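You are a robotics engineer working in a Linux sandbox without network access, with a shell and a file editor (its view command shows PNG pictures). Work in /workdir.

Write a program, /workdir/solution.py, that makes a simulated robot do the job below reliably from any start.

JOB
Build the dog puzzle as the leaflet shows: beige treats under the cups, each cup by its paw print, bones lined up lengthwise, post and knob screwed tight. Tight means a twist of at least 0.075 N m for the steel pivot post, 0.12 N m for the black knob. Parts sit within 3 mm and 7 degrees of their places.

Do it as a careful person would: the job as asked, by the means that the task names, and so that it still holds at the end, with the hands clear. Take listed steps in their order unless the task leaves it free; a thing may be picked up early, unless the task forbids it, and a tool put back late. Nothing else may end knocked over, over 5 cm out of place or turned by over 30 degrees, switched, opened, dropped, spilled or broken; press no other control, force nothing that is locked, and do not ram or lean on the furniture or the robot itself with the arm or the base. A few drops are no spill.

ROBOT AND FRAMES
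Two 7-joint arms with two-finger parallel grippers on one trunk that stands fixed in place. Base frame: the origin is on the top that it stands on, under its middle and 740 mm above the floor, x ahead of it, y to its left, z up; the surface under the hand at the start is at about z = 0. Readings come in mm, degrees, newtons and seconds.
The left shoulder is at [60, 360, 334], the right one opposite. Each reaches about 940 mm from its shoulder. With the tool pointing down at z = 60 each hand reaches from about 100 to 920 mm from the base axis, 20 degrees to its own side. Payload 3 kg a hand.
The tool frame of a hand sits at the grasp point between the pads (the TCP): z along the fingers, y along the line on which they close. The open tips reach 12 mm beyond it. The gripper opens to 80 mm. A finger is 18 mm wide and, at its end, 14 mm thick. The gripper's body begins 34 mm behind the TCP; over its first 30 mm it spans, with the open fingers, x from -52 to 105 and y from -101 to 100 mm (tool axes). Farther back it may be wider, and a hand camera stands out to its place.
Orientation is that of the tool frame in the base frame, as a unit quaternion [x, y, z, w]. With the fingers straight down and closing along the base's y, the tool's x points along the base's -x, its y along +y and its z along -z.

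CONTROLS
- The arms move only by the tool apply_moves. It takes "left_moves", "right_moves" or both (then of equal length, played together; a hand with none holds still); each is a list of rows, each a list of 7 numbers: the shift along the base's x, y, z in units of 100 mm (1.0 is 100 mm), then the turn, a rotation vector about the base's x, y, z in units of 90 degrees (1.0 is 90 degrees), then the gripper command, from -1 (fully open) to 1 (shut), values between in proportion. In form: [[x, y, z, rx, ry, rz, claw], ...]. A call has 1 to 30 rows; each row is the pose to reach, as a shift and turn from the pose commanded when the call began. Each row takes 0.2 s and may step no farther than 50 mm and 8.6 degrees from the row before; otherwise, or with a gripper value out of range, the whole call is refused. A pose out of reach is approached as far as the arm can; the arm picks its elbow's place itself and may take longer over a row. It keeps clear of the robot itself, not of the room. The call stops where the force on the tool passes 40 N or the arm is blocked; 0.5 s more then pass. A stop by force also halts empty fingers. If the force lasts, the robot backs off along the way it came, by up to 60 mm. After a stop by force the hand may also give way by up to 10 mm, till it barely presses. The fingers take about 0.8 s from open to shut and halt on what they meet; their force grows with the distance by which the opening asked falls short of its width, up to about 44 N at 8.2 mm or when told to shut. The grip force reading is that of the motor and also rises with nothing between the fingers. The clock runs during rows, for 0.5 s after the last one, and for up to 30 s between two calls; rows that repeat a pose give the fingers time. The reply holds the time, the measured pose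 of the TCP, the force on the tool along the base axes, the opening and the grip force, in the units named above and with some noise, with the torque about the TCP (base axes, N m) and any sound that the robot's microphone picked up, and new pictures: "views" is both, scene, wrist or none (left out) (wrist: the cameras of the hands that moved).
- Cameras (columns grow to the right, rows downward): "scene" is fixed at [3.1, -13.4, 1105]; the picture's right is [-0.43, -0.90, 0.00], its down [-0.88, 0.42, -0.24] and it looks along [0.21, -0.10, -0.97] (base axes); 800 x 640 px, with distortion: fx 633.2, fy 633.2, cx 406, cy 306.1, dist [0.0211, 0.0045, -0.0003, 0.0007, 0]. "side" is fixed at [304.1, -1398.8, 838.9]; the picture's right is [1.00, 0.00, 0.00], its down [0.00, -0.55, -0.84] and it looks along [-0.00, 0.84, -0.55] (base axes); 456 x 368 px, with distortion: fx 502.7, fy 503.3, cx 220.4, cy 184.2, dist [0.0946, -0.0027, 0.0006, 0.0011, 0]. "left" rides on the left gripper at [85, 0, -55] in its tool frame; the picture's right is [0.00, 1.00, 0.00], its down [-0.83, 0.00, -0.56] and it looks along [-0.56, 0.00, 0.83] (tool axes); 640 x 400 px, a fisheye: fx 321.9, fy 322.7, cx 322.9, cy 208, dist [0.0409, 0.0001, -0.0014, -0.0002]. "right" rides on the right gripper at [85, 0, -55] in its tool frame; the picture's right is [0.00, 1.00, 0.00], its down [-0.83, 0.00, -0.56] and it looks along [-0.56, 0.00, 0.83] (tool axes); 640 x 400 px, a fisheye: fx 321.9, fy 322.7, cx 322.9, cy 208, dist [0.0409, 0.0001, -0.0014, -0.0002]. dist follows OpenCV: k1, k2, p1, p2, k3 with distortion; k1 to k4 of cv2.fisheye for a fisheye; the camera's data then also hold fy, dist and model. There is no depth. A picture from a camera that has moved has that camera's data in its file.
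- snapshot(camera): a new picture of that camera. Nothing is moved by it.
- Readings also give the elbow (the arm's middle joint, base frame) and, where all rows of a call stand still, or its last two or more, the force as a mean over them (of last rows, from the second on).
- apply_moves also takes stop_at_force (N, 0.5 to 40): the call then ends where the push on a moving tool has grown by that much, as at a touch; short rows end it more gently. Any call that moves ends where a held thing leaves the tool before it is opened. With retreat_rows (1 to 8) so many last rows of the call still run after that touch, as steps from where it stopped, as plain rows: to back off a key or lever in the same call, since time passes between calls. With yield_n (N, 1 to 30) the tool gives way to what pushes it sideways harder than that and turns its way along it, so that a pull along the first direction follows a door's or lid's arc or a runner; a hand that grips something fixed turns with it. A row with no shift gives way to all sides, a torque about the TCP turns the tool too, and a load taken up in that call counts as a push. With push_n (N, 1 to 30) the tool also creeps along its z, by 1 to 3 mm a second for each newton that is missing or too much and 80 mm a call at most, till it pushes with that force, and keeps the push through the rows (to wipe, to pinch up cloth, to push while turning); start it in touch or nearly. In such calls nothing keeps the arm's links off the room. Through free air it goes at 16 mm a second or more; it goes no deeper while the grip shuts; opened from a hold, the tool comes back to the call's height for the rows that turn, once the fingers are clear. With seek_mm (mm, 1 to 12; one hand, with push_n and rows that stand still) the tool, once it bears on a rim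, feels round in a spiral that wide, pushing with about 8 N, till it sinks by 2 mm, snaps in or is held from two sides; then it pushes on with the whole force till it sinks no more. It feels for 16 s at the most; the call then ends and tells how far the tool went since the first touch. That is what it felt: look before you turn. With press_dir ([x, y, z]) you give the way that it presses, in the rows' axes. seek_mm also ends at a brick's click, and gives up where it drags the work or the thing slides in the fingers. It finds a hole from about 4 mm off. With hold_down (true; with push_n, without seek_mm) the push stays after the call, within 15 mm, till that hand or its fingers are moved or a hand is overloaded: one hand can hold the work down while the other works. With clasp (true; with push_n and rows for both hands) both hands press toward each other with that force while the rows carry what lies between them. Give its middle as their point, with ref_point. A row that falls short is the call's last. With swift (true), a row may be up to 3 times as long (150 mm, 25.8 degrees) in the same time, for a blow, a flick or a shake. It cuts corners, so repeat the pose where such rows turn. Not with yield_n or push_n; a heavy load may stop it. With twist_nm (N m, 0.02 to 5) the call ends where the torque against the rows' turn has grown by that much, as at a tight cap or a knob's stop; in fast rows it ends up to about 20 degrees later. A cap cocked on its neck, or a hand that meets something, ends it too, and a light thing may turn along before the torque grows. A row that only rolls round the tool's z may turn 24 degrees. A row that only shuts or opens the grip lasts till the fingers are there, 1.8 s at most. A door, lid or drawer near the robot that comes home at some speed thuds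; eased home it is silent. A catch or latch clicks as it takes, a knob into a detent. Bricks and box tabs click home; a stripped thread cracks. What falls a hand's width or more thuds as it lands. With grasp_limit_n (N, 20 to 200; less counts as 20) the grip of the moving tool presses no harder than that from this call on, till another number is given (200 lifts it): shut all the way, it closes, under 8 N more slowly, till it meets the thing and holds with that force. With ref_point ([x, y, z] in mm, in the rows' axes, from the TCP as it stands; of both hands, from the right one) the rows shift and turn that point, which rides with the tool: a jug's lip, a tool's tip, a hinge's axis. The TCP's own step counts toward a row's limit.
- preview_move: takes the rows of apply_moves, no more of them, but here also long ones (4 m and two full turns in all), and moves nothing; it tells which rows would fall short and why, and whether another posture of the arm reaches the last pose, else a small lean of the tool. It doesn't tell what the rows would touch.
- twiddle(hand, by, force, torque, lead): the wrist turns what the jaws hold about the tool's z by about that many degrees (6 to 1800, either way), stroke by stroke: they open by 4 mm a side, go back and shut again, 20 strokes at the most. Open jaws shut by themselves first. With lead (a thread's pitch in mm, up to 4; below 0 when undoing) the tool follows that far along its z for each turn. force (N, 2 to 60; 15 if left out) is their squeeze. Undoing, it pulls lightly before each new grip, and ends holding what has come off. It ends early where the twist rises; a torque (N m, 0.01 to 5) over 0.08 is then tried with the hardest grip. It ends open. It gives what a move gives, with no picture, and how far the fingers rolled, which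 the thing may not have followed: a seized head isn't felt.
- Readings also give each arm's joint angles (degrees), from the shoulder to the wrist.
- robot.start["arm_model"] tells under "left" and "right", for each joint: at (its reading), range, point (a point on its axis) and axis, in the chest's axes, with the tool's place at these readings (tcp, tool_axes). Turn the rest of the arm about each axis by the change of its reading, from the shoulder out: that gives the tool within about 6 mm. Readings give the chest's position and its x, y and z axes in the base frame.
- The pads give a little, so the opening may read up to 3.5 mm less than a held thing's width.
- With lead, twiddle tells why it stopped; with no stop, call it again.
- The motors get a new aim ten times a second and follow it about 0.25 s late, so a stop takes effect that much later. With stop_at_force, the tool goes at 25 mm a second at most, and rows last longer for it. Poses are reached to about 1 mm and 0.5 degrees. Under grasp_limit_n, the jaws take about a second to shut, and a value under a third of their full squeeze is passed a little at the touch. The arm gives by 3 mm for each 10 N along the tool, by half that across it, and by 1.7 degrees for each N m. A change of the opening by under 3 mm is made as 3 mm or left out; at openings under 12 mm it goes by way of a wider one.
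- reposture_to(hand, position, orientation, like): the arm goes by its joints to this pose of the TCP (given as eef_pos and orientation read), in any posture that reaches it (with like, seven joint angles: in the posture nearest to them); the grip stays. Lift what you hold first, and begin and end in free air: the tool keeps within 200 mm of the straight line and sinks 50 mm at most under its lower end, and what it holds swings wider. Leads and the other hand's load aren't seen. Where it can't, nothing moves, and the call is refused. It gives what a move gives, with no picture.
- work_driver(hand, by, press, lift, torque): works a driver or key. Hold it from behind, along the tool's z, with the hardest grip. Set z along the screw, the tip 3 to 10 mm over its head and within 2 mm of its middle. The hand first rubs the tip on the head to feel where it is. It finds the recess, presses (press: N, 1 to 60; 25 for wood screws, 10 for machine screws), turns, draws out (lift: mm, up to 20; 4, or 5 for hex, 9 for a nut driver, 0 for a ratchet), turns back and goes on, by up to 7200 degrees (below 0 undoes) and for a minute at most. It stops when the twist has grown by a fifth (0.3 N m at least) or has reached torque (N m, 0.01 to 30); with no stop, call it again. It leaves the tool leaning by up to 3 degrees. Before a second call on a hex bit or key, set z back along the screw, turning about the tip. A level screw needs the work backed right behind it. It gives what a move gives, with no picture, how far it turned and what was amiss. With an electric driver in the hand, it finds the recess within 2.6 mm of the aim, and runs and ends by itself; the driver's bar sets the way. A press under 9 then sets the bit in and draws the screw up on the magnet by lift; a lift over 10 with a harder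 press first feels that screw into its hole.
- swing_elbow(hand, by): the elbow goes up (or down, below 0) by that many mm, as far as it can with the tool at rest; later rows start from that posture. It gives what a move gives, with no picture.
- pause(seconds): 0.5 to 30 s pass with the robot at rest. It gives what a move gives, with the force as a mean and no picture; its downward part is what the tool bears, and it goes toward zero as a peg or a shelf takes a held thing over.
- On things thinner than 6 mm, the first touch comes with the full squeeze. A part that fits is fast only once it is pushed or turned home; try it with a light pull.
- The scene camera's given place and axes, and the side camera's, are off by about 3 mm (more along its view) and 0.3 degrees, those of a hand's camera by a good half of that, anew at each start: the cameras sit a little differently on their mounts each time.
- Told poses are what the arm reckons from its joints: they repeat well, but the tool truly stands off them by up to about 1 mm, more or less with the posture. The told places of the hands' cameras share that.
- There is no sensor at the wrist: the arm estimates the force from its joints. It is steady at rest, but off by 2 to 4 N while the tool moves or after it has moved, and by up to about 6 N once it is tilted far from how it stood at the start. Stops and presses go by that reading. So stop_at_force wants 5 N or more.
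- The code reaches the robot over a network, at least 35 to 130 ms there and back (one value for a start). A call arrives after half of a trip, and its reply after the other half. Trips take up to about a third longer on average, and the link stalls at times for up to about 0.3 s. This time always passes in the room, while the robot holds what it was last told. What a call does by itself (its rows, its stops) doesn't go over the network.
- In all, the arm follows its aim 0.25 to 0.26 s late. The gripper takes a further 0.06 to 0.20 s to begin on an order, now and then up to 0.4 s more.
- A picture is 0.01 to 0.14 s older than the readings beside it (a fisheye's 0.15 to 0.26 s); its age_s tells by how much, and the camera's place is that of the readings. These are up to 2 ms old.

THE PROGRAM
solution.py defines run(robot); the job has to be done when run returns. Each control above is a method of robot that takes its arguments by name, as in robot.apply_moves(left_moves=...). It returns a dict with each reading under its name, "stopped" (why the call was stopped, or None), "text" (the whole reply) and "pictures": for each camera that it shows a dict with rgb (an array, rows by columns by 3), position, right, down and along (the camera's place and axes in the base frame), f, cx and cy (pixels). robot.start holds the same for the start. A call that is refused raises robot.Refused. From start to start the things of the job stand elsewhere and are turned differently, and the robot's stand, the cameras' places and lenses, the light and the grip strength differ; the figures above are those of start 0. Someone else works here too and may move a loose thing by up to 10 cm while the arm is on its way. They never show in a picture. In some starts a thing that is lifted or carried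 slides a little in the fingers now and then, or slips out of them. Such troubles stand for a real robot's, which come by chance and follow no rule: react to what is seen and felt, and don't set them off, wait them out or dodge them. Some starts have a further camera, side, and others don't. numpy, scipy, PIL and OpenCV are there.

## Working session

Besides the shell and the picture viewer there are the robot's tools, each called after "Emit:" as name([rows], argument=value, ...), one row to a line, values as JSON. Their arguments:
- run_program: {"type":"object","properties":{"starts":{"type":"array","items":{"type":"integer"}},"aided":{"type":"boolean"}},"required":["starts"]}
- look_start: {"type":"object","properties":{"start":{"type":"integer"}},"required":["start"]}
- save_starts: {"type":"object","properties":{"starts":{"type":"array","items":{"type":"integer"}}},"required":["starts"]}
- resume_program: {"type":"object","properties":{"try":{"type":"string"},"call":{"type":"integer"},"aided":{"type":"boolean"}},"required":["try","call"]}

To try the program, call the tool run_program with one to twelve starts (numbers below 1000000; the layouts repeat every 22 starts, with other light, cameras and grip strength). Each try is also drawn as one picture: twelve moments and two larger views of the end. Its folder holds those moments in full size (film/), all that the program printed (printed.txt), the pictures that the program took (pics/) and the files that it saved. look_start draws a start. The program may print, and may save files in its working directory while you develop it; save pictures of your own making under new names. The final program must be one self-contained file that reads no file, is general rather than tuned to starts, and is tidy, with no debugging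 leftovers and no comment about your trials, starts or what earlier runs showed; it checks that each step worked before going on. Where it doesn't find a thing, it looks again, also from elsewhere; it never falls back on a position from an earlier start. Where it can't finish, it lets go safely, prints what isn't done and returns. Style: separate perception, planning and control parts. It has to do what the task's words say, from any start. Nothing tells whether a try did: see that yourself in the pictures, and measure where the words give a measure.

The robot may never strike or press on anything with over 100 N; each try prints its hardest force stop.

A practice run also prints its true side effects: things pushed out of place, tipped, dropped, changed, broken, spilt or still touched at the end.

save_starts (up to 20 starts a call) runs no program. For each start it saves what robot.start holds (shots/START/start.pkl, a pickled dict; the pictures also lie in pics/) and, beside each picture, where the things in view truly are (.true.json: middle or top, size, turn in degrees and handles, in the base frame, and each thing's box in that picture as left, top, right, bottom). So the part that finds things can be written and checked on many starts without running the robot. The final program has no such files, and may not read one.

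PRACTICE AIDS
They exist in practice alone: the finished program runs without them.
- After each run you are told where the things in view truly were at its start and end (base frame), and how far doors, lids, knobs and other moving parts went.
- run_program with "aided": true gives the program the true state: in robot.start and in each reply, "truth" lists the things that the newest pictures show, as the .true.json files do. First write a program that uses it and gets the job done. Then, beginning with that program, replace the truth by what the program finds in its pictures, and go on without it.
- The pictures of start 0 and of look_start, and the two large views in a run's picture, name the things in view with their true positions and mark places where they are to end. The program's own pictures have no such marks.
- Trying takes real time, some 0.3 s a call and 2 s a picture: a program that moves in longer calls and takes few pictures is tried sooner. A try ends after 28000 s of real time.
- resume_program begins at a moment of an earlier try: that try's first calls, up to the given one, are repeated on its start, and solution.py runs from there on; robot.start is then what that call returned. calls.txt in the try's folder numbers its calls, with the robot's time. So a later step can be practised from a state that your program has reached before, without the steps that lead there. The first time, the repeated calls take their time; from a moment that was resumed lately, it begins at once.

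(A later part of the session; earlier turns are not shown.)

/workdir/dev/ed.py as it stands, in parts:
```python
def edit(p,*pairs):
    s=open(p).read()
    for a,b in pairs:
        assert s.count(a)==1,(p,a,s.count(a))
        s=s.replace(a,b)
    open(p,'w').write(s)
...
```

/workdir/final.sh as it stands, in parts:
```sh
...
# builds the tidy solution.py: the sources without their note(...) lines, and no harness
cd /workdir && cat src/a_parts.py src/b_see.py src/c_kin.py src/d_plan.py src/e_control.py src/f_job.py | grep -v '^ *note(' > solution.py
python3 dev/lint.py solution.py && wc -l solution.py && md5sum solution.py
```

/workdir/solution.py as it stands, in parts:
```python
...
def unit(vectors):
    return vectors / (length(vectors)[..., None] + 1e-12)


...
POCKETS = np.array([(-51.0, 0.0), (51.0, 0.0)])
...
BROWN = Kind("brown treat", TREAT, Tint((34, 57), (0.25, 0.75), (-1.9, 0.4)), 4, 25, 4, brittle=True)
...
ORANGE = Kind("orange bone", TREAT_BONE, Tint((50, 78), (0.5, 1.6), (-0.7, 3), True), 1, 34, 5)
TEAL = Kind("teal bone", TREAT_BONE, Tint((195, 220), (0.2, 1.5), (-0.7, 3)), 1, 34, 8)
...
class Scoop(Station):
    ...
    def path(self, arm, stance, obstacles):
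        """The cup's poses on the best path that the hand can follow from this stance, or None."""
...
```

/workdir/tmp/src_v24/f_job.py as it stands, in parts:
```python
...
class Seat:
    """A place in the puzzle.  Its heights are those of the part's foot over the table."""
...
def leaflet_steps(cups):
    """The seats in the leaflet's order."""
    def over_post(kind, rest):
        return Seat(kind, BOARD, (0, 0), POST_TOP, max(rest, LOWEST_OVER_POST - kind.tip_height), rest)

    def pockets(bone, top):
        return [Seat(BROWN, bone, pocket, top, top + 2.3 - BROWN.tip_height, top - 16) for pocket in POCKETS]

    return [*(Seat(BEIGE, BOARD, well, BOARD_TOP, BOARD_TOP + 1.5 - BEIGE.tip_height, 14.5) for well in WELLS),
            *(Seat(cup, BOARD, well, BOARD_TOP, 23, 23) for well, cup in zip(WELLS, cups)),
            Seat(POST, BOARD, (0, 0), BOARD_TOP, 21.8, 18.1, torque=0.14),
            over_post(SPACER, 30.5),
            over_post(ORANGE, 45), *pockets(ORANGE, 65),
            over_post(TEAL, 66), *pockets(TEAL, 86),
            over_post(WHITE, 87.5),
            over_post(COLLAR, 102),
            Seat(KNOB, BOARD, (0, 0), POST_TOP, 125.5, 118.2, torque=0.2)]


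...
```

```bash
cd /workdir; python3 dev/endpos4.py; cat dev/endpos3.py; cat dev/off2.py
```

```text
('high', False, 15) 85 bone: mean (-0.33+0.04j) sd 0.71 0.78 range -2.2 2.4 | board: mean (-0.34+0.09j) [1.  1.9 4.2]
('high', False, 16) 85 bone: mean (-0.33+0.04j) sd 0.69 0.78 range -2.2 2.4 | board: mean (-0.36+0.1j) [1.  1.9 4.2]
('high', False, 18) 85 bone: mean (-0.37+0.01j) sd 0.65 0.74 range -1.8 2.4 | board: mean (-0.39+0.05j) [1.  1.9 4. ]
('high', True, 15) 85 bone: mean (0.04-0.14j) sd 0.74 0.75 range -2.0 2.1 | board: mean (0.06-0.2j) [1.  2.  3.8]
('high', True, 16) 85 bone: mean (0.02-0.14j) sd 0.74 0.74 range -2.0 2.0 | board: mean (0.04-0.25j) [1.  2.1 4.1]
('high', True, 18) 85 bone: mean (-0.04-0.12j) sd 0.76 0.7 range -2.0 1.7 | board: mean (-0.02-0.24j) [1.  2.1 4.1]
('low', False, 12) 85 bone: mean (-0.49+0.19j) sd 0.7 0.69 range -2.0 2.0 | board: mean (-0.5+0.37j) [1.1 2.1 2.5]
('low', False, 13) 85 bone: mean (-0.57+0.2j) sd 0.69 0.68 range -2.1 1.8 | board: mean (-0.58+0.37j) [1.1 2.1 2.6]
('low', False, 15) 85 bone: mean (-0.96+0.26j) sd 0.85 0.73 range -2.9 1.1 | board: mean (-1.03+0.42j) [1.4 2.7 3.4]
('low', False, 16) 85 bone: mean (-0.97+0.28j) sd 0.82 0.74 range -2.9 1.0 | board: mean (-1.05+0.42j) [1.4 2.7 3.4]
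('low', False, 18) 85 bone: mean (-0.95+0.33j) sd 0.81 0.69 range -2.9 0.9 | board: mean (-0.98+0.44j) [1.3 2.6 3.8]
('low', True, 12) 85 bone: mean (-0.08-0.26j) sd 0.79 0.72 range -1.8 2.1 | board: mean (-0.07-0.21j) [1.  1.8 2.9]
('low', True, 13) 85 bone: mean (-0.13-0.25j) sd 0.75 0.71 range -1.8 2.1 | board: mean (-0.12-0.19j) [1.  1.8 2.8]
('low', True, 15) 85 bone: mean (-0.39-0.17j) sd 0.83 0.73 range -3.2 2.1 | board: mean (-0.32-0.1j) [1.  1.8 3.3]
('low', True, 16) 85 bone: mean (-0.41-0.17j) sd 0.82 0.71 range -3.2 2.1 | board: mean (-0.33-0.11j) [1.  1.8 3.3]
('low', True, 18) 85 bone: mean (-0.35-0.14j) sd 0.8 0.69 range -2.6 2.1 | board: mean (-0.32-0.11j) [1.  1.8 2.5]
"""Aided runs: the treats' true offsets over time (mean over all readings in a step, which averages the rounding somewhat)."""
import pickle,glob,sys,re,numpy as np,collections
z=lambda t:complex(*t['centre'][:2])
S=collections.defaultdict(list); big=[]
for f in sorted(glob.glob('runs/0[3-9]*_start*/rec.pkl')):
    r=pickle.load(open(f,'rb')); log=open(f.replace('rec.pkl','log.txt')).read()
    steps=[(int(a),int(b)) for a,b in re.findall(r'#(\d+) t\d+ STEP (\d+)',log)]
    if len(steps)<19: continue
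    D=collections.defaultdict(list)
    for n,(nm,kw,rep) in enumerate(r):
        T=(rep.get('truth') if isinstance(rep,dict) else None) or []
        st=max([s for c,s in steps if c<n],default=-1)
        for t in T:
            if 'treat' not in t['name'] or 'bone' in t['name'] or t['centre'][2]<20 or t['tilt']>5: continue
            h=t['centre'][2]; k='beige' if 'beige' in t['name'] else 'low' if h<65 else 'high'
            if abs(h-dict(beige=22,low=56.5,high=77.5)[k])>1.6: continue
            base=[b for b in T if dict(beige='board',low='orange',high='teal')[k] in b['name']]
            if not base: continue
            u=np.exp(1j*np.radians(base[0]['yaw'])); C=np.array([complex(a,b) for a in(-122,122) for b in(-42,42)] if k=='beige' else [-51,51]); p=(z(t)-z(base[0]))/u; j=np.argmin(abs(C-p))
            if abs(p-C[j])<6: D[k,j,st].append(p-C[j])
    for (k,j,st),v in D.items():
        S[k,st].append(abs(np.mean(v)))
        if st==18 and abs(np.mean(v))>2.7: big.append((f.split('/')[1],k,[(s,round(float(abs(np.mean(D[k,j,s]))),1)) for s in range(19) if (k,j,s) in D][::1 if k!='beige' else 3]))
for (k,st),v in sorted(S.items()):
    if st in (3,7,8,9,10,12,13,15,16,17,18): print(k,st,len(v),np.percentile(v,[50,90,97,99,100]).round(1))
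for b in big: print(*b)
"""Offsets of the treats from their seats, measured in the picture after release with the height fixed."""
import sys; sys.path.insert(0,'dev')
import os; os.environ['OMP_NUM_THREADS']=os.environ['OPENBLAS_NUM_THREADS']='1'
from replay import *
import multiprocessing as mp
cv2.setNumThreads(1)
def one(d):
    out=[]
    try: T=Try(os.path.basename(d)); ck={c['step']:c for c in pickle.load(open(d+'/check.pkl','rb'))}
    except Exception: return out
    done=set()
    for l in T.log:
        m=re.search(r'STEP (\d+) (.*)',l)
        if m: step,name=int(m[1]),m[2]
        m=re.search(r'#(\d+) t\d+ lower (\w+)',l)
        if m: low=int(m[1])
        m=re.search(r'#(\d+) t\d+ held \[([^\]]*)\] \[([^\]]*)\]',l)
        if m: held=np.array((m[2]+' '+m[3]).split(),float)
        m=re.search(r'#(\d+) t\d+ rest (.*?) \[([^\]]*)\]',l)
        if m and 'treat' in name and step not in done and step+1 in ck:
            done.add(step); n=int(m[1]); v=T.view(n); side=T.arm(n).side; w=ck[step+1]['world']
            fitted=[p[1]['pose'] for p in w['fitted']]
            if step<8: B=measure_base(v,PRINTED_BOARD,w['board'][1]['pose']).pose; S=WELLS; z=15
            else: B=measure_base(v,TREAT_BONE,fitted[10 if step<13 else 13]).pose; S=POCKETS; z=4.5
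            rep=T.rec[low][2]; tool=frame(rep[side+'_eef_pos'],Rotation.from_quat(rep[side+'_orientation']).as_rotvec(degrees=True))
            s=S[length(S-carry(inverse(B),origin(tool))[:2]).argmin()]; P=B@frame((*s,z))
            class Top:
                def edges(s,eye): return TREAT_TOP.edges(eye)
            f=max((align([v],TREAT_TOP,P@frame((*g,0)),(1.5,1.5,0,0,0,0),(1.5,1,1)) for g in np.vstack([(0,0),circle(2,6)])),key=lambda f:f.support)
            off=origin(f.pose)-origin(P); R=upright((0,0,0),-heading(tool))[:3,:3]; tr=(np.nan,)*2
            c=[t for t in T.truth(n,name.split()[0]) if length(np.array(t['centre'][:2])-origin(tool)[:2])<15]
            base=T.truth(n,'board' if step<8 else 'orange' if step<13 else 'teal')
            if c and base:
                Bt=upright(base[0]['centre'],base[0]['yaw']); loc=carry(inverse(Bt),max(c,key=lambda t:t['centre'][2])['centre'])[:2]
                tr=(R@Bt[:3,:3]@np.r_[loc-S[length(S-loc).argmin()],0])[:2]
            out.append((os.path.basename(d),step,side,n,np.r_[(R@off)[:2],f.support,pitch_of(tool),tr,(R@(origin(f.pose)-origin(tool)))[:2],held]))
    return out
if __name__=='__main__':
    with mp.Pool(2) as P: rows=sum(P.map(one,[d for R in sys.argv[1:] for d in sorted(glob.glob(f'/workdir/runs/{R}*'))],1),[])
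    pickle.dump(rows,open('tmp/off2.pkl','wb'))
    for k in(0,1):
        X=np.array([r[4] for r in rows if (r[1]>7)==k]); r=length(X[:,:2])
        print('brown' if k else 'beige',len(X),'tool axes',X[:,:2].mean(0),X[:,:2].std(0),'support',np.percentile(X[:,2],[5,50]),'dist',np.percentile(r,[50,90,97,99,100]),'vs truth',np.nanmean(X[:,:2]-X[:,4:6],0),np.nanstd(X[:,:2]-X[:,4:6],0))
    for r in sorted(rows,key=lambda r:-length(r[4][:2]))[:12]: print(r[:4],r[4].round(1))
```

```bash
cd /workdir; python3 - <<'E'
import sys; sys.path.insert(0,'dev')
from ed import edit
edit('src/f_job.py',
('''    def pockets(bone, top):
        return [Seat(BROWN, bone, pocket, top, top + 2.3 - BROWN.tip_height, top - 16) for pocket in POCKETS]
''','''    def pockets(bone, top, outward):        # treats settle toward the post, so they are aimed a little outward
        return [Seat(BROWN, bone, pocket + outward * unit(pocket), top, top + 2.3 - BROWN.tip_height, top - 16) for pocket in POCKETS]
'''),
('*pockets(ORANGE, 65)','*pockets(ORANGE, 65, 0.65)'),
('*pockets(TEAL, 86)','*pockets(TEAL, 86, 0.2)'))
E
./final.sh; diff tmp/final_v24.py solution.py; python3 -c "
import solution as s
print([(x.kind.name,tuple(x.spot)) for x in s.leaflet_steps(s.CUPS) if x.kind is s.BROWN])"; cp solution.py tmp/final_v25.py; rm -rf tmp/src_v25; cp -r src tmp/src_v25; df -h . | tail -1
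```

```text
unused top: []
unused local raked {'target'}
undefined top paw
undefined top toe
undefined top cup
undefined top kind
undefined top tilt
undefined top side
undefined top x
undefined top y
undefined top z
long lines: 0 max 139
suspect words: []
2403 solution.py
8ef7becc50432425aa2af29354226fd3  solution.py
1889,1890c1889,1890
<     def pockets(bone, top):
<         return [Seat(BROWN, bone, pocket, top, top + 2.3 - BROWN.tip_height, top - 16) for pocket in POCKETS]
---
>     def pockets(bone, top, outward):        # treats settle toward the post, so they are aimed a little outward
>         return [Seat(BROWN, bone, pocket + outward * unit(pocket), top, top + 2.3 - BROWN.tip_height, top - 16) for pocket in POCKETS]
1896,1897c1896,1897
<             over_post(ORANGE, 45), *pockets(ORANGE, 65),
<             over_post(TEAL, 66), *pockets(TEAL, 86),
---
>             over_post(ORANGE, 45), *pockets(ORANGE, 65, 0.65),
>             over_post(TEAL, 66), *pockets(TEAL, 86, 0.2),
[('brown treat', (np.float64(-51.649999999999984), np.float64(0.0))), ('brown treat', (np.float64(51.649999999999984), np.float64(0.0))), ('brown treat', (np.float64(-51.199999999999996), np.float64(0.0))), ('brown treat', (np.float64(51.199999999999996), np.float64(0.0)))]
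/dev/vda        252G   12G   70G  15% /
```

Emit:
run_program(starts=[1144,1145,1146,1147,1148,1149,1150,1151,1152,1153,1154,1155])

```text
start 1144: the program ran to its end; ended at 960 s after 379 calls; force stops 0; side effects: none; picture: runs/101_start1144/film.png
truly, at the start (base frame, mm): puzzle board middle [318.0, -225.0, 15.0], turned -89.0 degrees; beige dog treat middle [156.0, -66.0, 8.0], turned 114.0 degrees; red hiding cup middle [368.0, 162.0, 26.0], turned 21.0 degrees; beige dog treat middle [112.0, 7.0, 8.0], turned -60.0 degrees; blue hiding cup middle [220.0, 182.0, 26.0], turned -44.0 degrees; beige dog treat middle [353.0, -1.0, 8.0], turned -104.0 degrees; yellow hiding cup middle [507.0, -106.0, 26.0], turned 54.0 degrees; beige dog treat middle [346.0, 66.0, 8.0], turned -170.0 degrees; green hiding cup middle [637.0, 49.0, 26.0], turned -67.0 degrees; orange treat bone middle [112.0, -528.0, 11.0], turned 80.0 degrees; brown dog treat middle [240.0, -15.0, 8.0], turned 23.0 degrees; brown dog treat middle [261.0, 65.0, 8.0], turned -113.0 degrees; teal treat bone middle [301.0, -509.0, 11.0], turned -54.0 degrees; brown dog treat middle [522.0, -11.0, 8.0], turned -147.0 degrees; brown dog treat middle [572.0, -52.0, 8.0], turned -173.0 degrees; white cover bone middle [414.0, -480.0, 8.0], turned -90.0 degrees
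truly, at the end (base frame, mm): puzzle board middle [316.0, -224.0, 15.0], turned -89.0 degrees; beige dog treat middle [272.0, -104.0, 22.0], turned 115.0 degrees; red hiding cup middle [271.0, -103.0, 49.0], turned -8.0 degrees; beige dog treat middle [277.0, -347.0, 22.0], turned -31.0 degrees; blue hiding cup middle [356.0, -102.0, 49.0], turned -58.0 degrees; beige dog treat middle [356.0, -101.0, 22.0], turned -119.0 degrees; yellow hiding cup middle [277.0, -347.0, 49.0], turned 41.0 degrees; beige dog treat middle [360.0, -346.0, 22.0], turned 131.0 degrees; green hiding cup middle [359.0, -346.0, 49.0], turned -80.0 degrees; orange treat bone middle [316.0, -223.0, 56.0], turned -89.0 degrees; brown dog treat middle [315.0, -172.0, 57.0], turned -94.0 degrees; brown dog treat middle [315.0, -173.0, 78.0], turned 170.0 degrees; teal treat bone middle [316.0, -224.0, 77.0], turned 91.0 degrees; brown dog treat middle [317.0, -274.0, 56.0], turned -86.0 degrees; brown dog treat middle [317.0, -275.0, 77.0], turned 159.0 degrees; white cover bone middle [316.0, -224.0, 95.0], turned 91.0 degrees

start 1145: the program ran to its end; ended at 948 s after 367 calls; force stops 0; side effects: none; picture: runs/101_start1145/film.png
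truly, at the start (base frame, mm): puzzle board middle [279.0, -220.0, 15.0], turned -95.0 degrees; beige dog treat middle [160.0, 55.0, 8.0], turned 12.0 degrees; red hiding cup middle [317.0, 238.0, 26.0], turned -97.0 degrees; beige dog treat middle [166.0, 4.0, 8.0], turned 159.0 degrees; blue hiding cup middle [125.0, 117.0, 26.0], turned -77.0 degrees; beige dog treat middle [264.0, -12.0, 8.0], turned -146.0 degrees; yellow hiding cup middle [479.0, -77.0, 26.0], turned -14.0 degrees; beige dog treat middle [255.0, 98.0, 8.0], turned -68.0 degrees; green hiding cup middle [626.0, 59.0, 26.0], turned 128.0 degrees; orange treat bone middle [150.0, -521.0, 11.0], turned 31.0 degrees; brown dog treat middle [358.0, 42.0, 8.0], turned -84.0 degrees; brown dog treat middle [377.0, 143.0, 8.0], turned 88.0 degrees; teal treat bone middle [338.0, -493.0, 11.0], turned -98.0 degrees; brown dog treat middle [470.0, 5.0, 8.0], turned -148.0 degrees; brown dog treat middle [500.0, 74.0, 8.0], turned 145.0 degrees; white cover bone middle [448.0, -507.0, 8.0], turned -68.0 degrees
truly, at the end (base frame, mm): puzzle board middle [279.0, -220.0, 15.0], turned -95.0 degrees; red hiding cup middle [249.0, -95.0, 49.0], turned -177.0 degrees; blue hiding cup middle [331.0, -102.0, 49.0], turned -158.0 degrees; beige dog treat middle [248.0, -95.0, 22.0], turned -151.0 degrees; yellow hiding cup middle [226.0, -338.0, 49.0], turned -92.0 degrees; beige dog treat middle [309.0, -344.0, 22.0], turned 2.0 degrees; green hiding cup middle [310.0, -345.0, 49.0], turned 115.0 degrees; orange treat bone middle [279.0, -219.0, 56.0], turned -95.0 degrees; brown dog treat middle [284.0, -169.0, 56.0], turned -135.0 degrees; brown dog treat middle [283.0, -169.0, 77.0], turned 23.0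 degrees; teal treat bone middle [279.0, -219.0, 77.0], turned 85.0 degrees; brown dog treat middle [275.0, -269.0, 57.0], turned -79.0 degrees; brown dog treat middle [275.0, -271.0, 78.0], turned 80.0 degrees; white cover bone middle [278.0, -220.0, 95.0], turned -95.0 degrees; grey spacer middle [279.0, -220.0, 38.0], turned -37.0 degrees; brass collar middle [279.0, -219.0, 110.0], turned 23.0 degrees

start 1146: the program ran to its end; ended at 904 s after 357 calls; force stops 0; side effects: none; picture: runs/101_start1146/film.png
truly, at the start (base frame, mm): puzzle board middle [279.0, -247.0, 15.0], turned 91.0 degrees; beige dog treat middle [111.0, -55.0, 8.0], turned -96.0 degrees; red hiding cup middle [360.0, 124.0, 26.0], turned -100.0 degrees; beige dog treat middle [244.0, 24.0, 8.0], turned -138.0 degrees; blue hiding cup middle [168.0, 211.0, 26.0], turned -144.0 degrees; beige dog treat middle [362.0, -37.0, 8.0], turned 51.0 degrees; yellow hiding cup middle [435.0, -133.0, 26.0], turned -155.0 degrees; beige dog treat middle [240.0, 87.0, 8.0], turned 164.0 degrees; green hiding cup middle [510.0, 154.0, 26.0], turned -95.0 degrees; orange treat bone middle [193.0, -550.0, 11.0], turned 144.0 degrees; brown dog treat middle [472.0, -49.0, 8.0], turned -97.0 degrees; brown dog treat middle [389.0, 56.0, 8.0], turned 118.0 degrees; teal treat bone middle [341.0, -534.0, 11.0], turned 91.0 degrees; brown dog treat middle [414.0, -24.0, 8.0], turned 94.0 degrees; brown dog treat middle [563.0, -15.0, 8.0], turned 42.0 degrees; white cover bone middle [429.0, -485.0, 8.0], turned -91.0 degrees
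truly, at the end (base frame, mm): puzzle board middle [279.0, -246.0, 15.0], turned 91.0 degrees; red hiding cup middle [323.0, -368.0, 49.0], turned 141.0 degrees; beige dog treat middle [321.0, -123.0, 22.0], turned -167.0 degrees; blue hiding cup middle [239.0, -369.0, 49.0], turned -38.0 degrees; beige dog treat middle [322.0, -368.0, 22.0], turned -38.0 degrees; yellow hiding cup middle [320.0, -124.0, 49.0], turned -170.0 degrees; beige dog treat middle [237.0, -124.0, 22.0], turned 119.0 degrees; green hiding cup middle [236.0, -125.0, 49.0], turned -95.0 degrees; orange treat bone middle [279.0, -246.0, 56.0], turned -90.0 degrees; brown dog treat middle [279.0, -196.0, 56.0], turned -156.0 degrees; brown dog treat middle [280.0, -295.0, 78.0], turned 88.0 degrees; teal treat bone middle [279.0, -246.0, 76.0], turned -89.0 degrees; brown dog treat middle [280.0, -296.0, 57.0], turned 80.0 degrees; brown dog treat middle [278.0, -194.0, 77.0], turned -17.0 degrees; white cover bone middle [279.0, -246.0, 94.0], turned 91.0 degrees; grey spacer middle [279.0, -247.0, 38.0], turned -26.0 degrees

start 1147: the program ran to its end; ended at 881 s after 354 calls; force stops 0; side effects: none; picture: runs/101_start1147/film.png
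truly, at the start (base frame, mm): puzzle board middle [300.0, -184.0, 15.0], turned -86.0 degrees; beige dog treat middle [152.0, -88.0, 8.0], turned -67.0 degrees; red hiding cup middle [340.0, 177.0, 26.0], turned -107.0 degrees; beige dog treat middle [244.0, 110.0, 8.0], turned -151.0 degrees; blue hiding cup middle [152.0, 61.0, 26.0], turned 170.0 degrees; beige dog treat middle [247.0, 17.0, 8.0], turned -94.0 degrees; yellow hiding cup middle [497.0, -90.0, 26.0], turned -1.0 degrees; beige dog treat middle [402.0, 63.0, 8.0], turned -94.0 degrees; green hiding cup middle [374.0, 283.0, 26.0], turned 7.0 degrees; orange treat bone middle [217.0, -517.0, 11.0], turned 116.0 degrees; brown dog treat middle [426.0, 18.0, 8.0], turned -92.0 degrees; brown dog treat middle [454.0, 93.0, 8.0], turned 54.0 degrees; teal treat bone middle [337.0, -463.0, 11.0], turned -100.0 degrees; brown dog treat middle [594.0, -65.0, 8.0], turned 139.0 degrees; brown dog treat middle [554.0, 4.0, 8.0], turned -53.0 degrees; white cover bone middle [432.0, -505.0, 8.0], turned -87.0 degrees
truly, at the end (base frame, mm): puzzle board middle [300.0, -185.0, 15.0], turned -86.0 degrees; beige dog treat middle [267.0, -310.0, 22.0], turned -62.0 degrees; red hiding cup middle [248.0, -66.0, 49.0], turned -178.0 degrees; beige dog treat middle [351.0, -303.0, 22.0], turned -101.0 degrees; blue hiding cup middle [331.0, -60.0, 49.0], turned 114.0 degrees; beige dog treat middle [248.0, -67.0, 22.0], turned -104.0 degrees; yellow hiding cup middle [267.0, -310.0, 49.0], turned -41.0 degrees; beige dog treat middle [332.0, -61.0, 22.0], turned -105.0 degrees; green hiding cup middle [351.0, -303.0, 49.0], turned -138.0 degrees; orange treat bone middle [299.0, -185.0, 56.0], turned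 -85.0 degrees; brown dog treat middle [295.0, -134.0, 56.0], turned -147.0 degrees; brown dog treat middle [294.0, -134.0, 77.0], turned 0.0 degrees; teal treat bone middle [299.0, -184.0, 77.0], turned 95.0 degrees; brown dog treat middle [303.0, -236.0, 78.0], turned -109.0 degrees; white cover bone middle [299.0, -185.0, 95.0], turned 95.0 degrees; grey spacer middle [299.0, -185.0, 38.0], turned -65.0 degrees

start 1148: the program ran to its end; ended at 1006 s after 397 calls; force stops 0; side effects: none; picture: runs/101_start1148/film.png
truly, at the start (base frame, mm): puzzle board middle [257.0, 181.0, 15.0], turned 89.0 degrees; beige dog treat middle [188.0, 377.0, 8.0], turned 138.0 degrees; red hiding cup middle [318.0, 570.0, 26.0], turned -77.0 degrees; beige dog treat middle [149.0, 477.0, 8.0], turned -141.0 degrees; blue hiding cup middle [132.0, 587.0, 26.0], turned 16.0 degrees; beige dog treat middle [241.0, 419.0, 8.0], turned -47.0 degrees; yellow hiding cup middle [425.0, 359.0, 26.0], turned -111.0 degrees; beige dog treat middle [283.0, 481.0, 8.0], turned -108.0 degrees; green hiding cup middle [532.0, 568.0, 26.0], turned 165.0 degrees; orange treat bone middle [210.0, -105.0, 11.0], turned 80.0 degrees; brown dog treat middle [357.0, 391.0, 8.0], turned -80.0 degrees; brown dog treat middle [356.0, 439.0, 8.0], turned 144.0 degrees; teal treat bone middle [305.0, -137.0, 11.0], turned -98.0 degrees; brown dog treat middle [516.0, 343.0, 8.0], turned 75.0 degrees; brown dog treat middle [452.0, 542.0, 8.0], turned -93.0 degrees; white cover bone middle [434.0, -200.0, 8.0], turned -31.0 degrees
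truly, at the end (base frame, mm): puzzle board middle [256.0, 181.0, 15.0], turned 89.0 degrees; beige dog treat middle [215.0, 304.0, 22.0], turned 83.0 degrees; red hiding cup middle [296.0, 59.0, 49.0], turned 102.0 degrees; beige dog treat middle [300.0, 303.0, 22.0], turned -119.0 degrees; blue hiding cup middle [212.0, 59.0, 49.0], turned -90.0 degrees; beige dog treat middle [212.0, 60.0, 22.0], turned 27.0 degrees; yellow hiding cup middle [300.0, 302.0, 49.0], turned -83.0 degrees; beige dog treat middle [296.0, 58.0, 22.0], turned -124.0 degrees; green hiding cup middle [216.0, 304.0, 49.0], turned -166.0 degrees; orange treat bone middle [256.0, 181.0, 56.0], turned 89.0 degrees; brown dog treat middle [255.0, 130.0, 56.0], turned -51.0 degrees; brown dog treat middle [257.0, 233.0, 57.0], turned -22.0 degrees; teal treat bone middle [256.0, 181.0, 77.0], turned -91.0 degrees; brown dog treat middle [256.0, 129.0, 77.0], turned 134.0 degrees; brown dog treat middle [257.0, 232.0, 78.0], turned -168.0 degrees; white cover bone middle [256.0, 181.0, 95.0], turned 89.0 degrees

start 1149: the program ran to its end; ended at 918 s after 370 calls; force stops 0; side effects: none; picture: runs/101_start1149/film.png
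truly, at the start (base frame, mm): puzzle board middle [260.0, -185.0, 15.0], turned -84.0 degrees; beige dog treat middle [117.0, -32.0, 8.0], turned -7.0 degrees; red hiding cup middle [320.0, 203.0, 26.0], turned -80.0 degrees; beige dog treat middle [256.0, 107.0, 8.0], turned -122.0 degrees; blue hiding cup middle [124.0, 177.0, 26.0], turned -170.0 degrees; beige dog treat middle [247.0, 36.0, 8.0], turned -60.0 degrees; yellow hiding cup middle [436.0, -138.0, 26.0], turned 71.0 degrees; beige dog treat middle [320.0, 67.0, 8.0], turned -111.0 degrees; green hiding cup middle [478.0, 161.0, 26.0], turned -162.0 degrees; orange treat bone middle [208.0, -457.0, 11.0], turned -39.0 degrees; brown dog treat middle [355.0, 15.0, 8.0], turned -90.0 degrees; brown dog treat middle [310.0, 122.0, 8.0], turned -110.0 degrees; teal treat bone middle [335.0, -447.0, 11.0], turned -95.0 degrees; brown dog treat middle [527.0, -35.0, 8.0], turned 14.0 degrees; brown dog treat middle [481.0, 68.0, 8.0], turned -64.0 degrees; white cover bone middle [405.0, -633.0, 8.0], turned -33.0 degrees
truly, at the end (base frame, mm): puzzle board middle [260.0, -186.0, 15.0], turned -84.0 degrees; beige dog treat middle [205.0, -70.0, 22.0], turned 14.0 degrees; red hiding cup middle [205.0, -70.0, 49.0], turned -77.0 degrees; beige dog treat middle [315.0, -303.0, 22.0], turned -86.0 degrees; blue hiding cup middle [289.0, -61.0, 49.0], turned -149.0 degrees; beige dog treat middle [289.0, -60.0, 22.0], turned -68.0 degrees; yellow hiding cup middle [232.0, -311.0, 49.0], turned 47.0 degrees; beige dog treat middle [232.0, -312.0, 22.0], turned -135.0 degrees; green hiding cup middle [316.0, -303.0, 49.0], turned -156.0 degrees; orange treat bone middle [261.0, -187.0, 56.0], turned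 97.0 degrees; brown dog treat middle [255.0, -136.0, 57.0], turned -144.0 degrees; brown dog treat middle [255.0, -135.0, 78.0], turned -165.0 degrees; teal treat bone middle [260.0, -186.0, 77.0], turned 96.0 degrees; brown dog treat middle [267.0, -237.0, 56.0], turned 66.0 degrees; brown dog treat middle [265.0, -236.0, 77.0], turned -133.0 degrees; white cover bone middle [261.0, -186.0, 95.0], turned 96.0 degrees
the red cup isn't between the fingers

start 1150: the program ran to its end; ended at 914 s after 367 calls; force stops 0; side effects: none; picture: runs/101_start1150/film.png
truly, at the start (base frame, mm): puzzle board middle [285.0, -228.0, 15.0], turned -80.0 degrees; beige dog treat middle [180.0, 18.0, 8.0], turned -89.0 degrees; red hiding cup middle [328.0, 164.0, 26.0], turned -161.0 degrees; beige dog treat middle [372.0, -23.0, 8.0], turned 85.0 degrees; blue hiding cup middle [184.0, 182.0, 26.0], turned -113.0 degrees; beige dog treat middle [383.0, 45.0, 8.0], turned -89.0 degrees; yellow hiding cup middle [442.0, -249.0, 26.0], turned -15.0 degrees; beige dog treat middle [256.0, 15.0, 8.0], turned -114.0 degrees; green hiding cup middle [413.0, 233.0, 26.0], turned 114.0 degrees; orange treat bone middle [111.0, -509.0, 11.0], turned -126.0 degrees; brown dog treat middle [436.0, -24.0, 8.0], turned -36.0 degrees; brown dog treat middle [342.0, 100.0, 8.0], turned -99.0 degrees; teal treat bone middle [286.0, -523.0, 11.0], turned -99.0 degrees; brown dog treat middle [487.0, -176.0, 8.0], turned 107.0 degrees; brown dog treat middle [477.0, 27.0, 8.0], turned 28.0 degrees; white cover bone middle [452.0, -482.0, 8.0], turned 24.0 degrees
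truly, at the end (base frame, mm): puzzle board middle [286.0, -227.0, 15.0], turned -80.0 degrees; red hiding cup middle [224.0, -114.0, 49.0], turned -167.0 degrees; beige dog treat middle [307.0, -100.0, 22.0], turned 66.0 degrees; blue hiding cup middle [307.0, -100.0, 49.0], turned -103.0 degrees; beige dog treat middle [348.0, -341.0, 22.0], turned 175.0 degrees; yellow hiding cup middle [266.0, -354.0, 49.0], turned -53.0 degrees; beige dog treat middle [224.0, -114.0, 22.0], turned -134.0 degrees; green hiding cup middle [348.0, -340.0, 49.0], turned 6.0 degrees; orange treat bone middle [286.0, -228.0, 56.0], turned 99.0 degrees; brown dog treat middle [295.0, -278.0, 57.0], turned 37.0 degrees; brown dog treat middle [278.0, -176.0, 77.0], turned -149.0 degrees; teal treat bone middle [287.0, -227.0, 77.0], turned 100.0 degrees; brown dog treat middle [278.0, -177.0, 56.0], turned 56.0 degrees; brown dog treat middle [296.0, -276.0, 78.0], turned -42.0 degrees; white cover bone middle [287.0, -227.0, 95.0], turned 100.0 degrees; grey spacer middle [287.0, -228.0, 38.0], turned -25.0 degrees

start 1151: the program ran to its end; ended at 889 s after 354 calls; force stops 0; side effects: none; picture: runs/101_start1151/film.png
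truly, at the start (base frame, mm): puzzle board middle [286.0, -121.0, 15.0], turned -83.0 degrees; beige dog treat middle [206.0, 158.0, 8.0], turned 178.0 degrees; red hiding cup middle [319.0, 326.0, 26.0], turned -21.0 degrees; beige dog treat middle [250.0, 235.0, 8.0], turned -174.0 degrees; blue hiding cup middle [148.0, 216.0, 26.0], turned 173.0 degrees; beige dog treat middle [291.0, 84.0, 8.0], turned -115.0 degrees; yellow hiding cup middle [440.0, -27.0, 26.0], turned -77.0 degrees; beige dog treat middle [431.0, 74.0, 8.0], turned -73.0 degrees; green hiding cup middle [528.0, 230.0, 26.0], turned -138.0 degrees; orange treat bone middle [181.0, -475.0, 11.0], turned 162.0 degrees; brown dog treat middle [241.0, 111.0, 8.0], turned -89.0 degrees; brown dog treat middle [344.0, 96.0, 8.0], turned -101.0 degrees; teal treat bone middle [340.0, -443.0, 11.0], turned -100.0 degrees; brown dog treat middle [496.0, 132.0, 8.0], turned 174.0 degrees; brown dog treat middle [300.0, 205.0, 8.0], turned -55.0 degrees; white cover bone middle [435.0, -436.0, 8.0], turned 85.0 degrees
truly, at the end (base frame, mm): puzzle board middle [285.0, -120.0, 15.0], turned -83.0 degrees; beige dog treat middle [257.0, -246.0, 22.0], turned -100.0 degrees; red hiding cup middle [228.0, -4.0, 49.0], turned -90.0 degrees; beige dog treat middle [341.0, -236.0, 22.0], turned -152.0 degrees; blue hiding cup middle [313.0, 6.0, 49.0], turned 179.0 degrees; yellow hiding cup middle [258.0, -246.0, 49.0], turned -85.0 degrees; beige dog treat middle [313.0, 7.0, 22.0], turned -52.0 degrees; green hiding cup middle [341.0, -235.0, 49.0], turned -146.0 degrees; orange treat bone middle [284.0, -120.0, 56.0], turned -83.0 degrees; brown dog treat middle [290.0, -171.0, 56.0], turned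 -158.0 degrees; teal treat bone middle [285.0, -120.0, 77.0], turned 97.0 degrees; brown dog treat middle [291.0, -170.0, 77.0], turned 165.0 degrees; brown dog treat middle [279.0, -69.0, 78.0], turned -109.0 degrees; white cover bone middle [285.0, -120.0, 95.0], turned 97.0 degrees; grey spacer middle [285.0, -119.0, 38.0], turned 142.0 degrees; brass collar middle [285.0, -120.0, 110.0], turned -136.0 degrees
the orange bone isn't between the fingers

start 1152: the program ran to its end; ended at 884 s after 353 calls; force stops 0; side effects: none; picture: runs/101_start1152/film.png
truly, at the start (base frame, mm): puzzle board middle [261.0, -222.0, 15.0], turned -87.0 degrees; beige dog treat middle [155.0, -20.0, 8.0], turned -15.0 degrees; red hiding cup middle [296.0, 145.0, 26.0], turned -104.0 degrees; beige dog treat middle [69.0, 73.0, 8.0], turned 148.0 degrees; blue hiding cup middle [81.0, 172.0, 26.0], turned -95.0 degrees; beige dog treat middle [283.0, 5.0, 8.0], turned 163.0 degrees; yellow hiding cup middle [427.0, -130.0, 26.0], turned 96.0 degrees; beige dog treat middle [322.0, 75.0, 8.0], turned -73.0 degrees; green hiding cup middle [603.0, 137.0, 26.0], turned -62.0 degrees; orange treat bone middle [191.0, -523.0, 11.0], turned -68.0 degrees; brown dog treat middle [338.0, 13.0, 8.0], turned -105.0 degrees; brown dog treat middle [361.0, 169.0, 8.0], turned 0.0 degrees; teal treat bone middle [315.0, -519.0, 11.0], turned -101.0 degrees; brown dog treat middle [584.0, -35.0, 8.0], turned 115.0 degrees; brown dog treat middle [458.0, 82.0, 8.0], turned -113.0 degrees; white cover bone middle [473.0, -504.0, 8.0], turned -67.0 degrees
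truly, at the end (base frame, mm): puzzle board middle [263.0, -220.0, 15.0], turned -87.0 degrees; beige dog treat middle [213.0, -101.0, 22.0], turned 4.0 degrees; red hiding cup middle [213.0, -100.0, 49.0], turned -56.0 degrees; blue hiding cup middle [298.0, -96.0, 49.0], turned -77.0 degrees; beige dog treat middle [297.0, -96.0, 22.0], turned 166.0 degrees; yellow hiding cup middle [228.0, -344.0, 49.0], turned 40.0 degrees; beige dog treat middle [226.0, -344.0, 22.0], turned 149.0 degrees; green hiding cup middle [311.0, -340.0, 49.0], turned -59.0 degrees; orange treat bone middle [263.0, -220.0, 56.0], turned 93.0 degrees; brown dog treat middle [260.0, -169.0, 57.0], turned -178.0 degrees; brown dog treat middle [265.0, -271.0, 77.0], turned 30.0 degrees; teal treat bone middle [263.0, -220.0, 77.0], turned 93.0 degrees; brown dog treat middle [265.0, -271.0, 56.0], turned 164.0 degrees; brown dog treat middle [259.0, -169.0, 78.0], turned -112.0 degrees; white cover bone middle [263.0, -220.0, 95.0], turned -86.0 degrees; grey spacer middle [263.0, -219.0, 38.0], turned 2.0 degrees

start 1153: the program ran to its end; ended at 983 s after 388 calls; force stops 0; side effects: none; picture: runs/101_start1153/film.png
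truly, at the start (base frame, mm): puzzle board middle [284.0, 186.0, 15.0], turned 96.0 degrees; beige dog treat middle [165.0, 387.0, 8.0], turned -107.0 degrees; red hiding cup middle [351.0, 670.0, 26.0], turned 18.0 degrees; beige dog treat middle [314.0, 522.0, 8.0], turned 87.0 degrees; blue hiding cup middle [211.0, 555.0, 26.0], turned -111.0 degrees; beige dog treat middle [272.0, 395.0, 8.0], turned 32.0 degrees; yellow hiding cup middle [463.0, 346.0, 26.0], turned 100.0 degrees; beige dog treat middle [239.0, 448.0, 8.0], turned -70.0 degrees; green hiding cup middle [595.0, 529.0, 26.0], turned -156.0 degrees; orange treat bone middle [122.0, -106.0, 11.0], turned -98.0 degrees; brown dog treat middle [381.0, 392.0, 8.0], turned -105.0 degrees; brown dog treat middle [438.0, 451.0, 8.0], turned 166.0 degrees; teal treat bone middle [322.0, -114.0, 11.0], turned -111.0 degrees; brown dog treat middle [501.0, 463.0, 8.0], turned -94.0 degrees; brown dog treat middle [324.0, 441.0, 8.0], turned 28.0 degrees; white cover bone middle [431.0, -178.0, 8.0], turned -79.0 degrees
truly, at the end (base frame, mm): puzzle board middle [284.0, 185.0, 15.0], turned 96.0 degrees; beige dog treat middle [229.0, 301.0, 22.0], turned -92.0 degrees; red hiding cup middle [338.0, 68.0, 49.0], turned -126.0 degrees; beige dog treat middle [337.0, 68.0, 22.0], turned -88.0 degrees; blue hiding cup middle [255.0, 59.0, 49.0], turned -120.0 degrees; beige dog treat middle [253.0, 59.0, 22.0], turned 83.0 degrees; yellow hiding cup middle [313.0, 311.0, 49.0], turned -180.0 degrees; beige dog treat middle [313.0, 310.0, 22.0], turned -50.0 degrees; green hiding cup middle [229.0, 302.0, 49.0], turned -120.0 degrees; orange treat bone middle [284.0, 184.0, 56.0], turned -83.0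 degrees; brown dog treat middle [290.0, 133.0, 56.0], turned -83.0 degrees; brown dog treat middle [289.0, 134.0, 77.0], turned 112.0 degrees; teal treat bone middle [283.0, 185.0, 77.0], turned -84.0 degrees; brown dog treat middle [277.0, 236.0, 78.0], turned -44.0 degrees; brown dog treat middle [278.0, 235.0, 57.0], turned -115.0 degrees; white cover bone middle [283.0, 185.0, 95.0], turned -84.0 degrees

start 1154: the program ran to its end; ended at 830 s after 333 calls; force stops 0; side effects: none; picture: runs/101_start1154/film.png
truly, at the start (base frame, mm): puzzle board middle [305.0, -10.0, 15.0], turned -90.0 degrees; beige dog treat middle [201.0, 206.0, 8.0], turned -42.0 degrees; red hiding cup middle [332.0, 444.0, 26.0], turned -38.0 degrees; beige dog treat middle [215.0, 321.0, 8.0], turned 99.0 degrees; blue hiding cup middle [88.0, 210.0, 26.0], turned 8.0 degrees; beige dog treat middle [325.0, 244.0, 8.0], turned -16.0 degrees; yellow hiding cup middle [588.0, 141.0, 26.0], turned -73.0 degrees; beige dog treat middle [302.0, 360.0, 8.0], turned -121.0 degrees; green hiding cup middle [402.0, 318.0, 26.0], turned -161.0 degrees; orange treat bone middle [192.0, -226.0, 11.0], turned -175.0 degrees; brown dog treat middle [403.0, 208.0, 8.0], turned 80.0 degrees; brown dog treat middle [330.0, 292.0, 8.0], turned 160.0 degrees; teal treat bone middle [281.0, -347.0, 11.0], turned 166.0 degrees; brown dog treat middle [501.0, 189.0, 8.0], turned 121.0 degrees; brown dog treat middle [576.0, 216.0, 8.0], turned 162.0 degrees; white cover bone middle [440.0, -314.0, 8.0], turned -106.0 degrees
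truly, at the end (base frame, mm): puzzle board middle [304.0, -9.0, 15.0], turned -90.0 degrees; beige dog treat middle [262.0, -132.0, 22.0], turned 4.0 degrees; red hiding cup middle [262.0, 112.0, 49.0], turned -7.0 degrees; beige dog treat middle [346.0, -131.0, 22.0], turned 84.0 degrees; blue hiding cup middle [347.0, 113.0, 49.0], turned -22.0 degrees; beige dog treat middle [262.0, 114.0, 22.0], turned -46.0 degrees; yellow hiding cup middle [262.0, -131.0, 49.0], turned -73.0 degrees; beige dog treat middle [347.0, 113.0, 22.0], turned 179.0 degrees; green hiding cup middle [345.0, -132.0, 49.0], turned -176.0 degrees; orange treat bone middle [304.0, -9.0, 56.0], turned -89.0 degrees; brown dog treat middle [305.0, 43.0, 57.0], turned 36.0 degrees; brown dog treat middle [303.0, 42.0, 78.0], turned -154.0 degrees; teal treat bone middle [304.0, -9.0, 77.0], turned 91.0 degrees; brown dog treat middle [304.0, -60.0, 56.0], turned 92.0 degrees; brown dog treat middle [304.0, -60.0, 77.0], turned 163.0 degrees; white cover bone middle [304.0, -9.0, 94.0], turned -89.0 degrees

start 1155: the program ran to its end; ended at 942 s after 381 calls; force stops 0; side effects: none; picture: runs/101_start1155/film.png
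truly, at the start (base frame, mm): puzzle board middle [298.0, -208.0, 15.0], turned -91.0 degrees; beige dog treat middle [131.0, -45.0, 8.0], turned 70.0 degrees; red hiding cup middle [331.0, 187.0, 26.0], turned 28.0 degrees; beige dog treat middle [43.0, 71.0, 8.0], turned 13.0 degrees; blue hiding cup middle [222.0, 123.0, 26.0], turned 39.0 degrees; beige dog treat middle [169.0, 9.0, 8.0], turned -104.0 degrees; yellow hiding cup middle [438.0, -132.0, 26.0], turned -46.0 degrees; beige dog treat middle [222.0, 7.0, 8.0], turned -148.0 degrees; green hiding cup middle [519.0, 124.0, 26.0], turned -27.0 degrees; orange treat bone middle [189.0, -471.0, 11.0], turned 33.0 degrees; brown dog treat middle [432.0, -61.0, 8.0], turned -31.0 degrees; brown dog treat middle [475.0, 38.0, 8.0], turned 127.0 degrees; teal treat bone middle [314.0, -533.0, 11.0], turned -95.0 degrees; brown dog treat middle [327.0, 52.0, 8.0], turned -77.0 degrees; brown dog treat middle [366.0, 108.0, 8.0], turned -92.0 degrees; white cover bone middle [441.0, -531.0, 8.0], turned -77.0 degrees
truly, at the end (base frame, mm): puzzle board middle [297.0, -209.0, 15.0], turned -90.0 degrees; beige dog treat middle [254.0, -331.0, 22.0], turned 25.0 degrees; red hiding cup middle [256.0, -86.0, 49.0], turned 58.0 degrees; blue hiding cup middle [339.0, -87.0, 49.0], turned 26.0 degrees; beige dog treat middle [340.0, -87.0, 22.0], turned -59.0 degrees; yellow hiding cup middle [255.0, -330.0, 49.0], turned -91.0 degrees; beige dog treat middle [257.0, -87.0, 22.0], turned -134.0 degrees; green hiding cup middle [338.0, -331.0, 49.0], turned -13.0 degrees; orange treat bone middle [297.0, -209.0, 56.0], turned -91.0 degrees; brown dog treat middle [297.0, -158.0, 57.0], turned -76.0 degrees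; brown dog treat middle [297.0, -157.0, 78.0], turned 127.0 degrees; teal treat bone middle [297.0, -209.0, 77.0], turned 90.0 degrees; brown dog treat middle [296.0, -259.0, 56.0], turned -33.0 degrees; brown dog treat middle [297.0, -260.0, 77.0], turned -78.0 degrees; white cover bone middle [297.0, -209.0, 95.0], turned -90.0 degrees; grey spacer middle [297.0, -209.0, 38.0], turned -128.0 degrees
```

```bash
cd /workdir; md5sum solution.py tmp/final_v25.py; ls runs/101_start1144 runs/101_start1144/film; ls runs/101_start1144/pics | tail -4; for d in runs/101_start*; do echo "$d: $(cat $d/printed.txt | tr '\n' '|')"; done; ls -t dev | head -20
```

```text
8ef7becc50432425aa2af29354226fd3  solution.py
8ef7becc50432425aa2af29354226fd3  tmp/final_v25.py
runs/101_start1144:
calls.txt
film
film.png
pics
printed.txt
solution.py

runs/101_start1144/film:
00_0s.png
01_35s.png
02_75s.png
03_108s.png
04_139s.png
05_197s.png
06_248s.png
07_378s.png
08_491s.png
09_685s.png
10_837s.png
11_960s.png
417_left.json
417_left.png
427_left.json
427_left.png
runs/101_start1144: 
runs/101_start1145: 
runs/101_start1146: 
runs/101_start1147: 
runs/101_start1148: 
runs/101_start1149: the red cup isn't between the fingers|
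runs/101_start1150: 
runs/101_start1151: the orange bone isn't between the fingers|
runs/101_start1152: 
runs/101_start1153: 
runs/101_start1154: 
runs/101_start1155: 
endpos4.py
scen_corner.py
t_corner.py
t_wedge.py
t_shift.py
scen_own.py
t_nook.py
t_nook3.py
t_nook2.py
t_flank.py
t_look.py
t_fall.py
scen_fall.py
t_lies.py
t_lobe.py
t_trace2.py
t_trace.py
slips.py
t_board.py
off2.py
```

```bash
cd /workdir; cat > tmp/chk101.py <<'E'
import numpy as np
# start: board(x,y,yaw), cups r,b,y,g, beige list, orange, teal, white (x,y,yaw), brown lower, brown upper
D={
1144:((316,-224,-89),[(271,-103),(356,-102),(277,-347),(359,-346)],[(272,-104),(277,-347),(356,-101),(360,-346)],(316,-223,-89),(316,-224,91),(316,-224,91),[(315,-172),(317,-274)],[(315,-173),(317,-275)]),
1145:((279,-220,-95),[(249,-95),(331,-102),(226,-338),(310,-345)],[(248,-95),(309,-344)],(279,-219,-95),(279,-219,85),(278,-220,-95),[(284,-169),(275,-269)],[(283,-169),(275,-271)]),
1146:((279,-246,91),[(323,-368),(239,-369),(320,-124),(236,-125)],[(321,-123),(322,-368),(237,-124)],(279,-246,-90),(279,-246,-89),(279,-246,91),[(279,-196),(280,-296)],[(280,-295),(278,-194)]),
1147:((300,-185,-86),[(248,-66),(331,-60),(267,-310),(351,-303)],[(267,-310),(351,-303),(248,-67),(332,-61)],(299,-185,-85),(299,-184,95),(299,-185,95),[(295,-134)],[(294,-134),(303,-236)]),
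1148:((256,181,89),[(296,59),(212,59),(300,302),(216,304)],[(215,304),(300,303),(212,60),(296,58)],(256,181,89),(256,181,-91),(256,181,89),[(255,130),(257,233)],[(256,129),(257,232)]),
1149:((260,-186,-84),[(205,-70),(289,-61),(232,-311),(316,-303)],[(205,-70),(315,-303),(289,-60),(232,-312)],(261,-187,97),(260,-186,96),(261,-186,96),[(255,-136),(267,-237)],[(255,-135),(265,-236)]),
1150:((286,-227,-80),[(224,-114),(307,-100),(266,-354),(348,-340)],[(307,-100),(348,-341),(224,-114)],(286,-228,99),(287,-227,100),(287,-227,100),[(295,-278),(278,-177)],[(278,-176),(296,-276)]),
1151:((285,-120,-83),[(228,-4),(313,6),(258,-246),(341,-235)],[(257,-246),(341,-236),(313,7)],(284,-120,-83),(285,-120,97),(285,-120,97),[(290,-171)],[(291,-170),(279,-69)]),
1152:((263,-220,-87),[(213,-100),(298,-96),(228,-344),(311,-340)],[(213,-101),(297,-96),(226,-344)],(263,-220,93),(263,-220,93),(263,-220,-86),[(260,-169),(265,-271)],[(265,-271),(259,-169)]),
1153:((284,185,96),[(338,68),(255,59),(313,311),(229,302)],[(229,301),(337,68),(253,59),(313,310)],(284,184,-83),(283,185,-84),(283,185,-84),[(290,133),(278,235)],[(289,134),(277,236)]),
1154:((304,-9,-90),[(262,112),(347,113),(262,-131),(345,-132)],[(262,-132),(346,-131),(262,114),(347,113)],(304,-9,-89),(304,-9,91),(304,-9,-89),[(305,43),(304,-60)],[(303,42),(304,-60)]),
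1155:((297,-209,-90),[(256,-86),(339,-87),(255,-330),(338,-331)],[(254,-331),(340,-87),(257,-87)],(297,-209,-91),(297,-209,90),(297,-209,-90),[(297,-158),(296,-259)],[(297,-157),(297,-260)]),
}
W=np.array([-122-42j,-122+42j,122-42j,122+42j]); rad=[]
for s,(b,cups,beige,o,t,w,lo,hi) in D.items():
    loc=lambda p:(complex(*p[:2])-complex(*b[:2]))/np.exp(1j*np.radians(b[2]))
    c=max(abs(loc(p)-k) for p,k in zip(cups,W)); be=max(abs(W-loc(p)).min() for p in beige)
    br=[abs(np.array([-51,51])-loc(p)).min() for p in lo+hi]; rad+=[abs(loc(p))-51 for p in lo]
    print(s,'cups %.1f beige %.1f (n=%d) brown %.1f (n=%d) bones %.1f mm %d deg'%(c,be,len(beige),max(br),len(br),max(abs(loc(p)) for p in(o,t,w)),max(abs((p[2]-b[2]+90)%180-90) for p in(o,t,w))))
print('lower radial mean',np.mean(rad).round(2))
E
python3 tmp/chk101.py
python3 - <<'E'
import glob
from PIL import Image, ImageDraw
S=Image.new('RGB',(4*480,3*300))
for k,d in enumerate(sorted(glob.glob('/workdir/runs/101_start*'))):
    f=sorted(glob.glob(d+'/pics/*.png'))[-1]
    im=Image.open(f).convert('RGB').resize((480,300)); ImageDraw.Draw(im).text((5,5),d[-4:]+' '+f.split('/')[-1],fill=(255,0,0)); S.paste(im,(k%4*480,k//4*300))
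S.save('/workdir/tmp/sheet101.png')
S=Image.new('RGB',(4*480,3*384))
for k,d in enumerate(sorted(glob.glob('/workdir/runs/101_start*'))):
    f=sorted(glob.glob(d+'/film/*.png'))[-1]
    im=Image.open(f).convert('RGB'); im.thumbnail((480,384)); ImageDraw.Draw(im).text((5,5),d[-4:],fill=(255,0,0)); S.paste(im,(k%4*480,k//4*384))
S.save('/workdir/tmp/end101.png')
E
```

```text
1144 cups 1.4 beige 1.3 (n=4) brown 1.0 (n=4) bones 1.0 mm 0 deg
1145 cups 1.2 beige 1.7 (n=2) brown 1.9 (n=4) bones 1.0 mm 0 deg
1146 cups 1.3 beige 2.3 (n=3) brown 2.0 (n=4) bones 0.0 mm 1 deg
1147 cups 2.4 beige 1.8 (n=4) brown 2.4 (n=3) bones 1.4 mm 1 deg
1148 cups 0.8 beige 1.2 (n=4) brown 1.3 (n=4) bones 0.0 mm 0 deg
1149 cups 1.5 beige 1.1 (n=4) brown 1.7 (n=4) bones 1.4 mm 1 deg
1150 cups 0.9 beige 1.3 (n=3) brown 1.7 (n=4) bones 1.0 mm 1 deg
1151 cups 1.2 beige 1.4 (n=3) brown 1.3 (n=3) bones 1.0 mm 0 deg
1152 cups 1.7 beige 1.8 (n=3) brown 1.3 (n=4) bones 0.0 mm 1 deg
1153 cups 0.5 beige 2.0 (n=4) brown 1.7 (n=4) bones 1.0 mm 1 deg
1154 cups 1.4 beige 1.0 (n=4) brown 1.4 (n=4) bones 0.0 mm 1 deg
1155 cups 1.4 beige 2.0 (n=3) brown 1.4 (n=4) bones 0.0 mm 1 deg
lower radial mean -0.05
```

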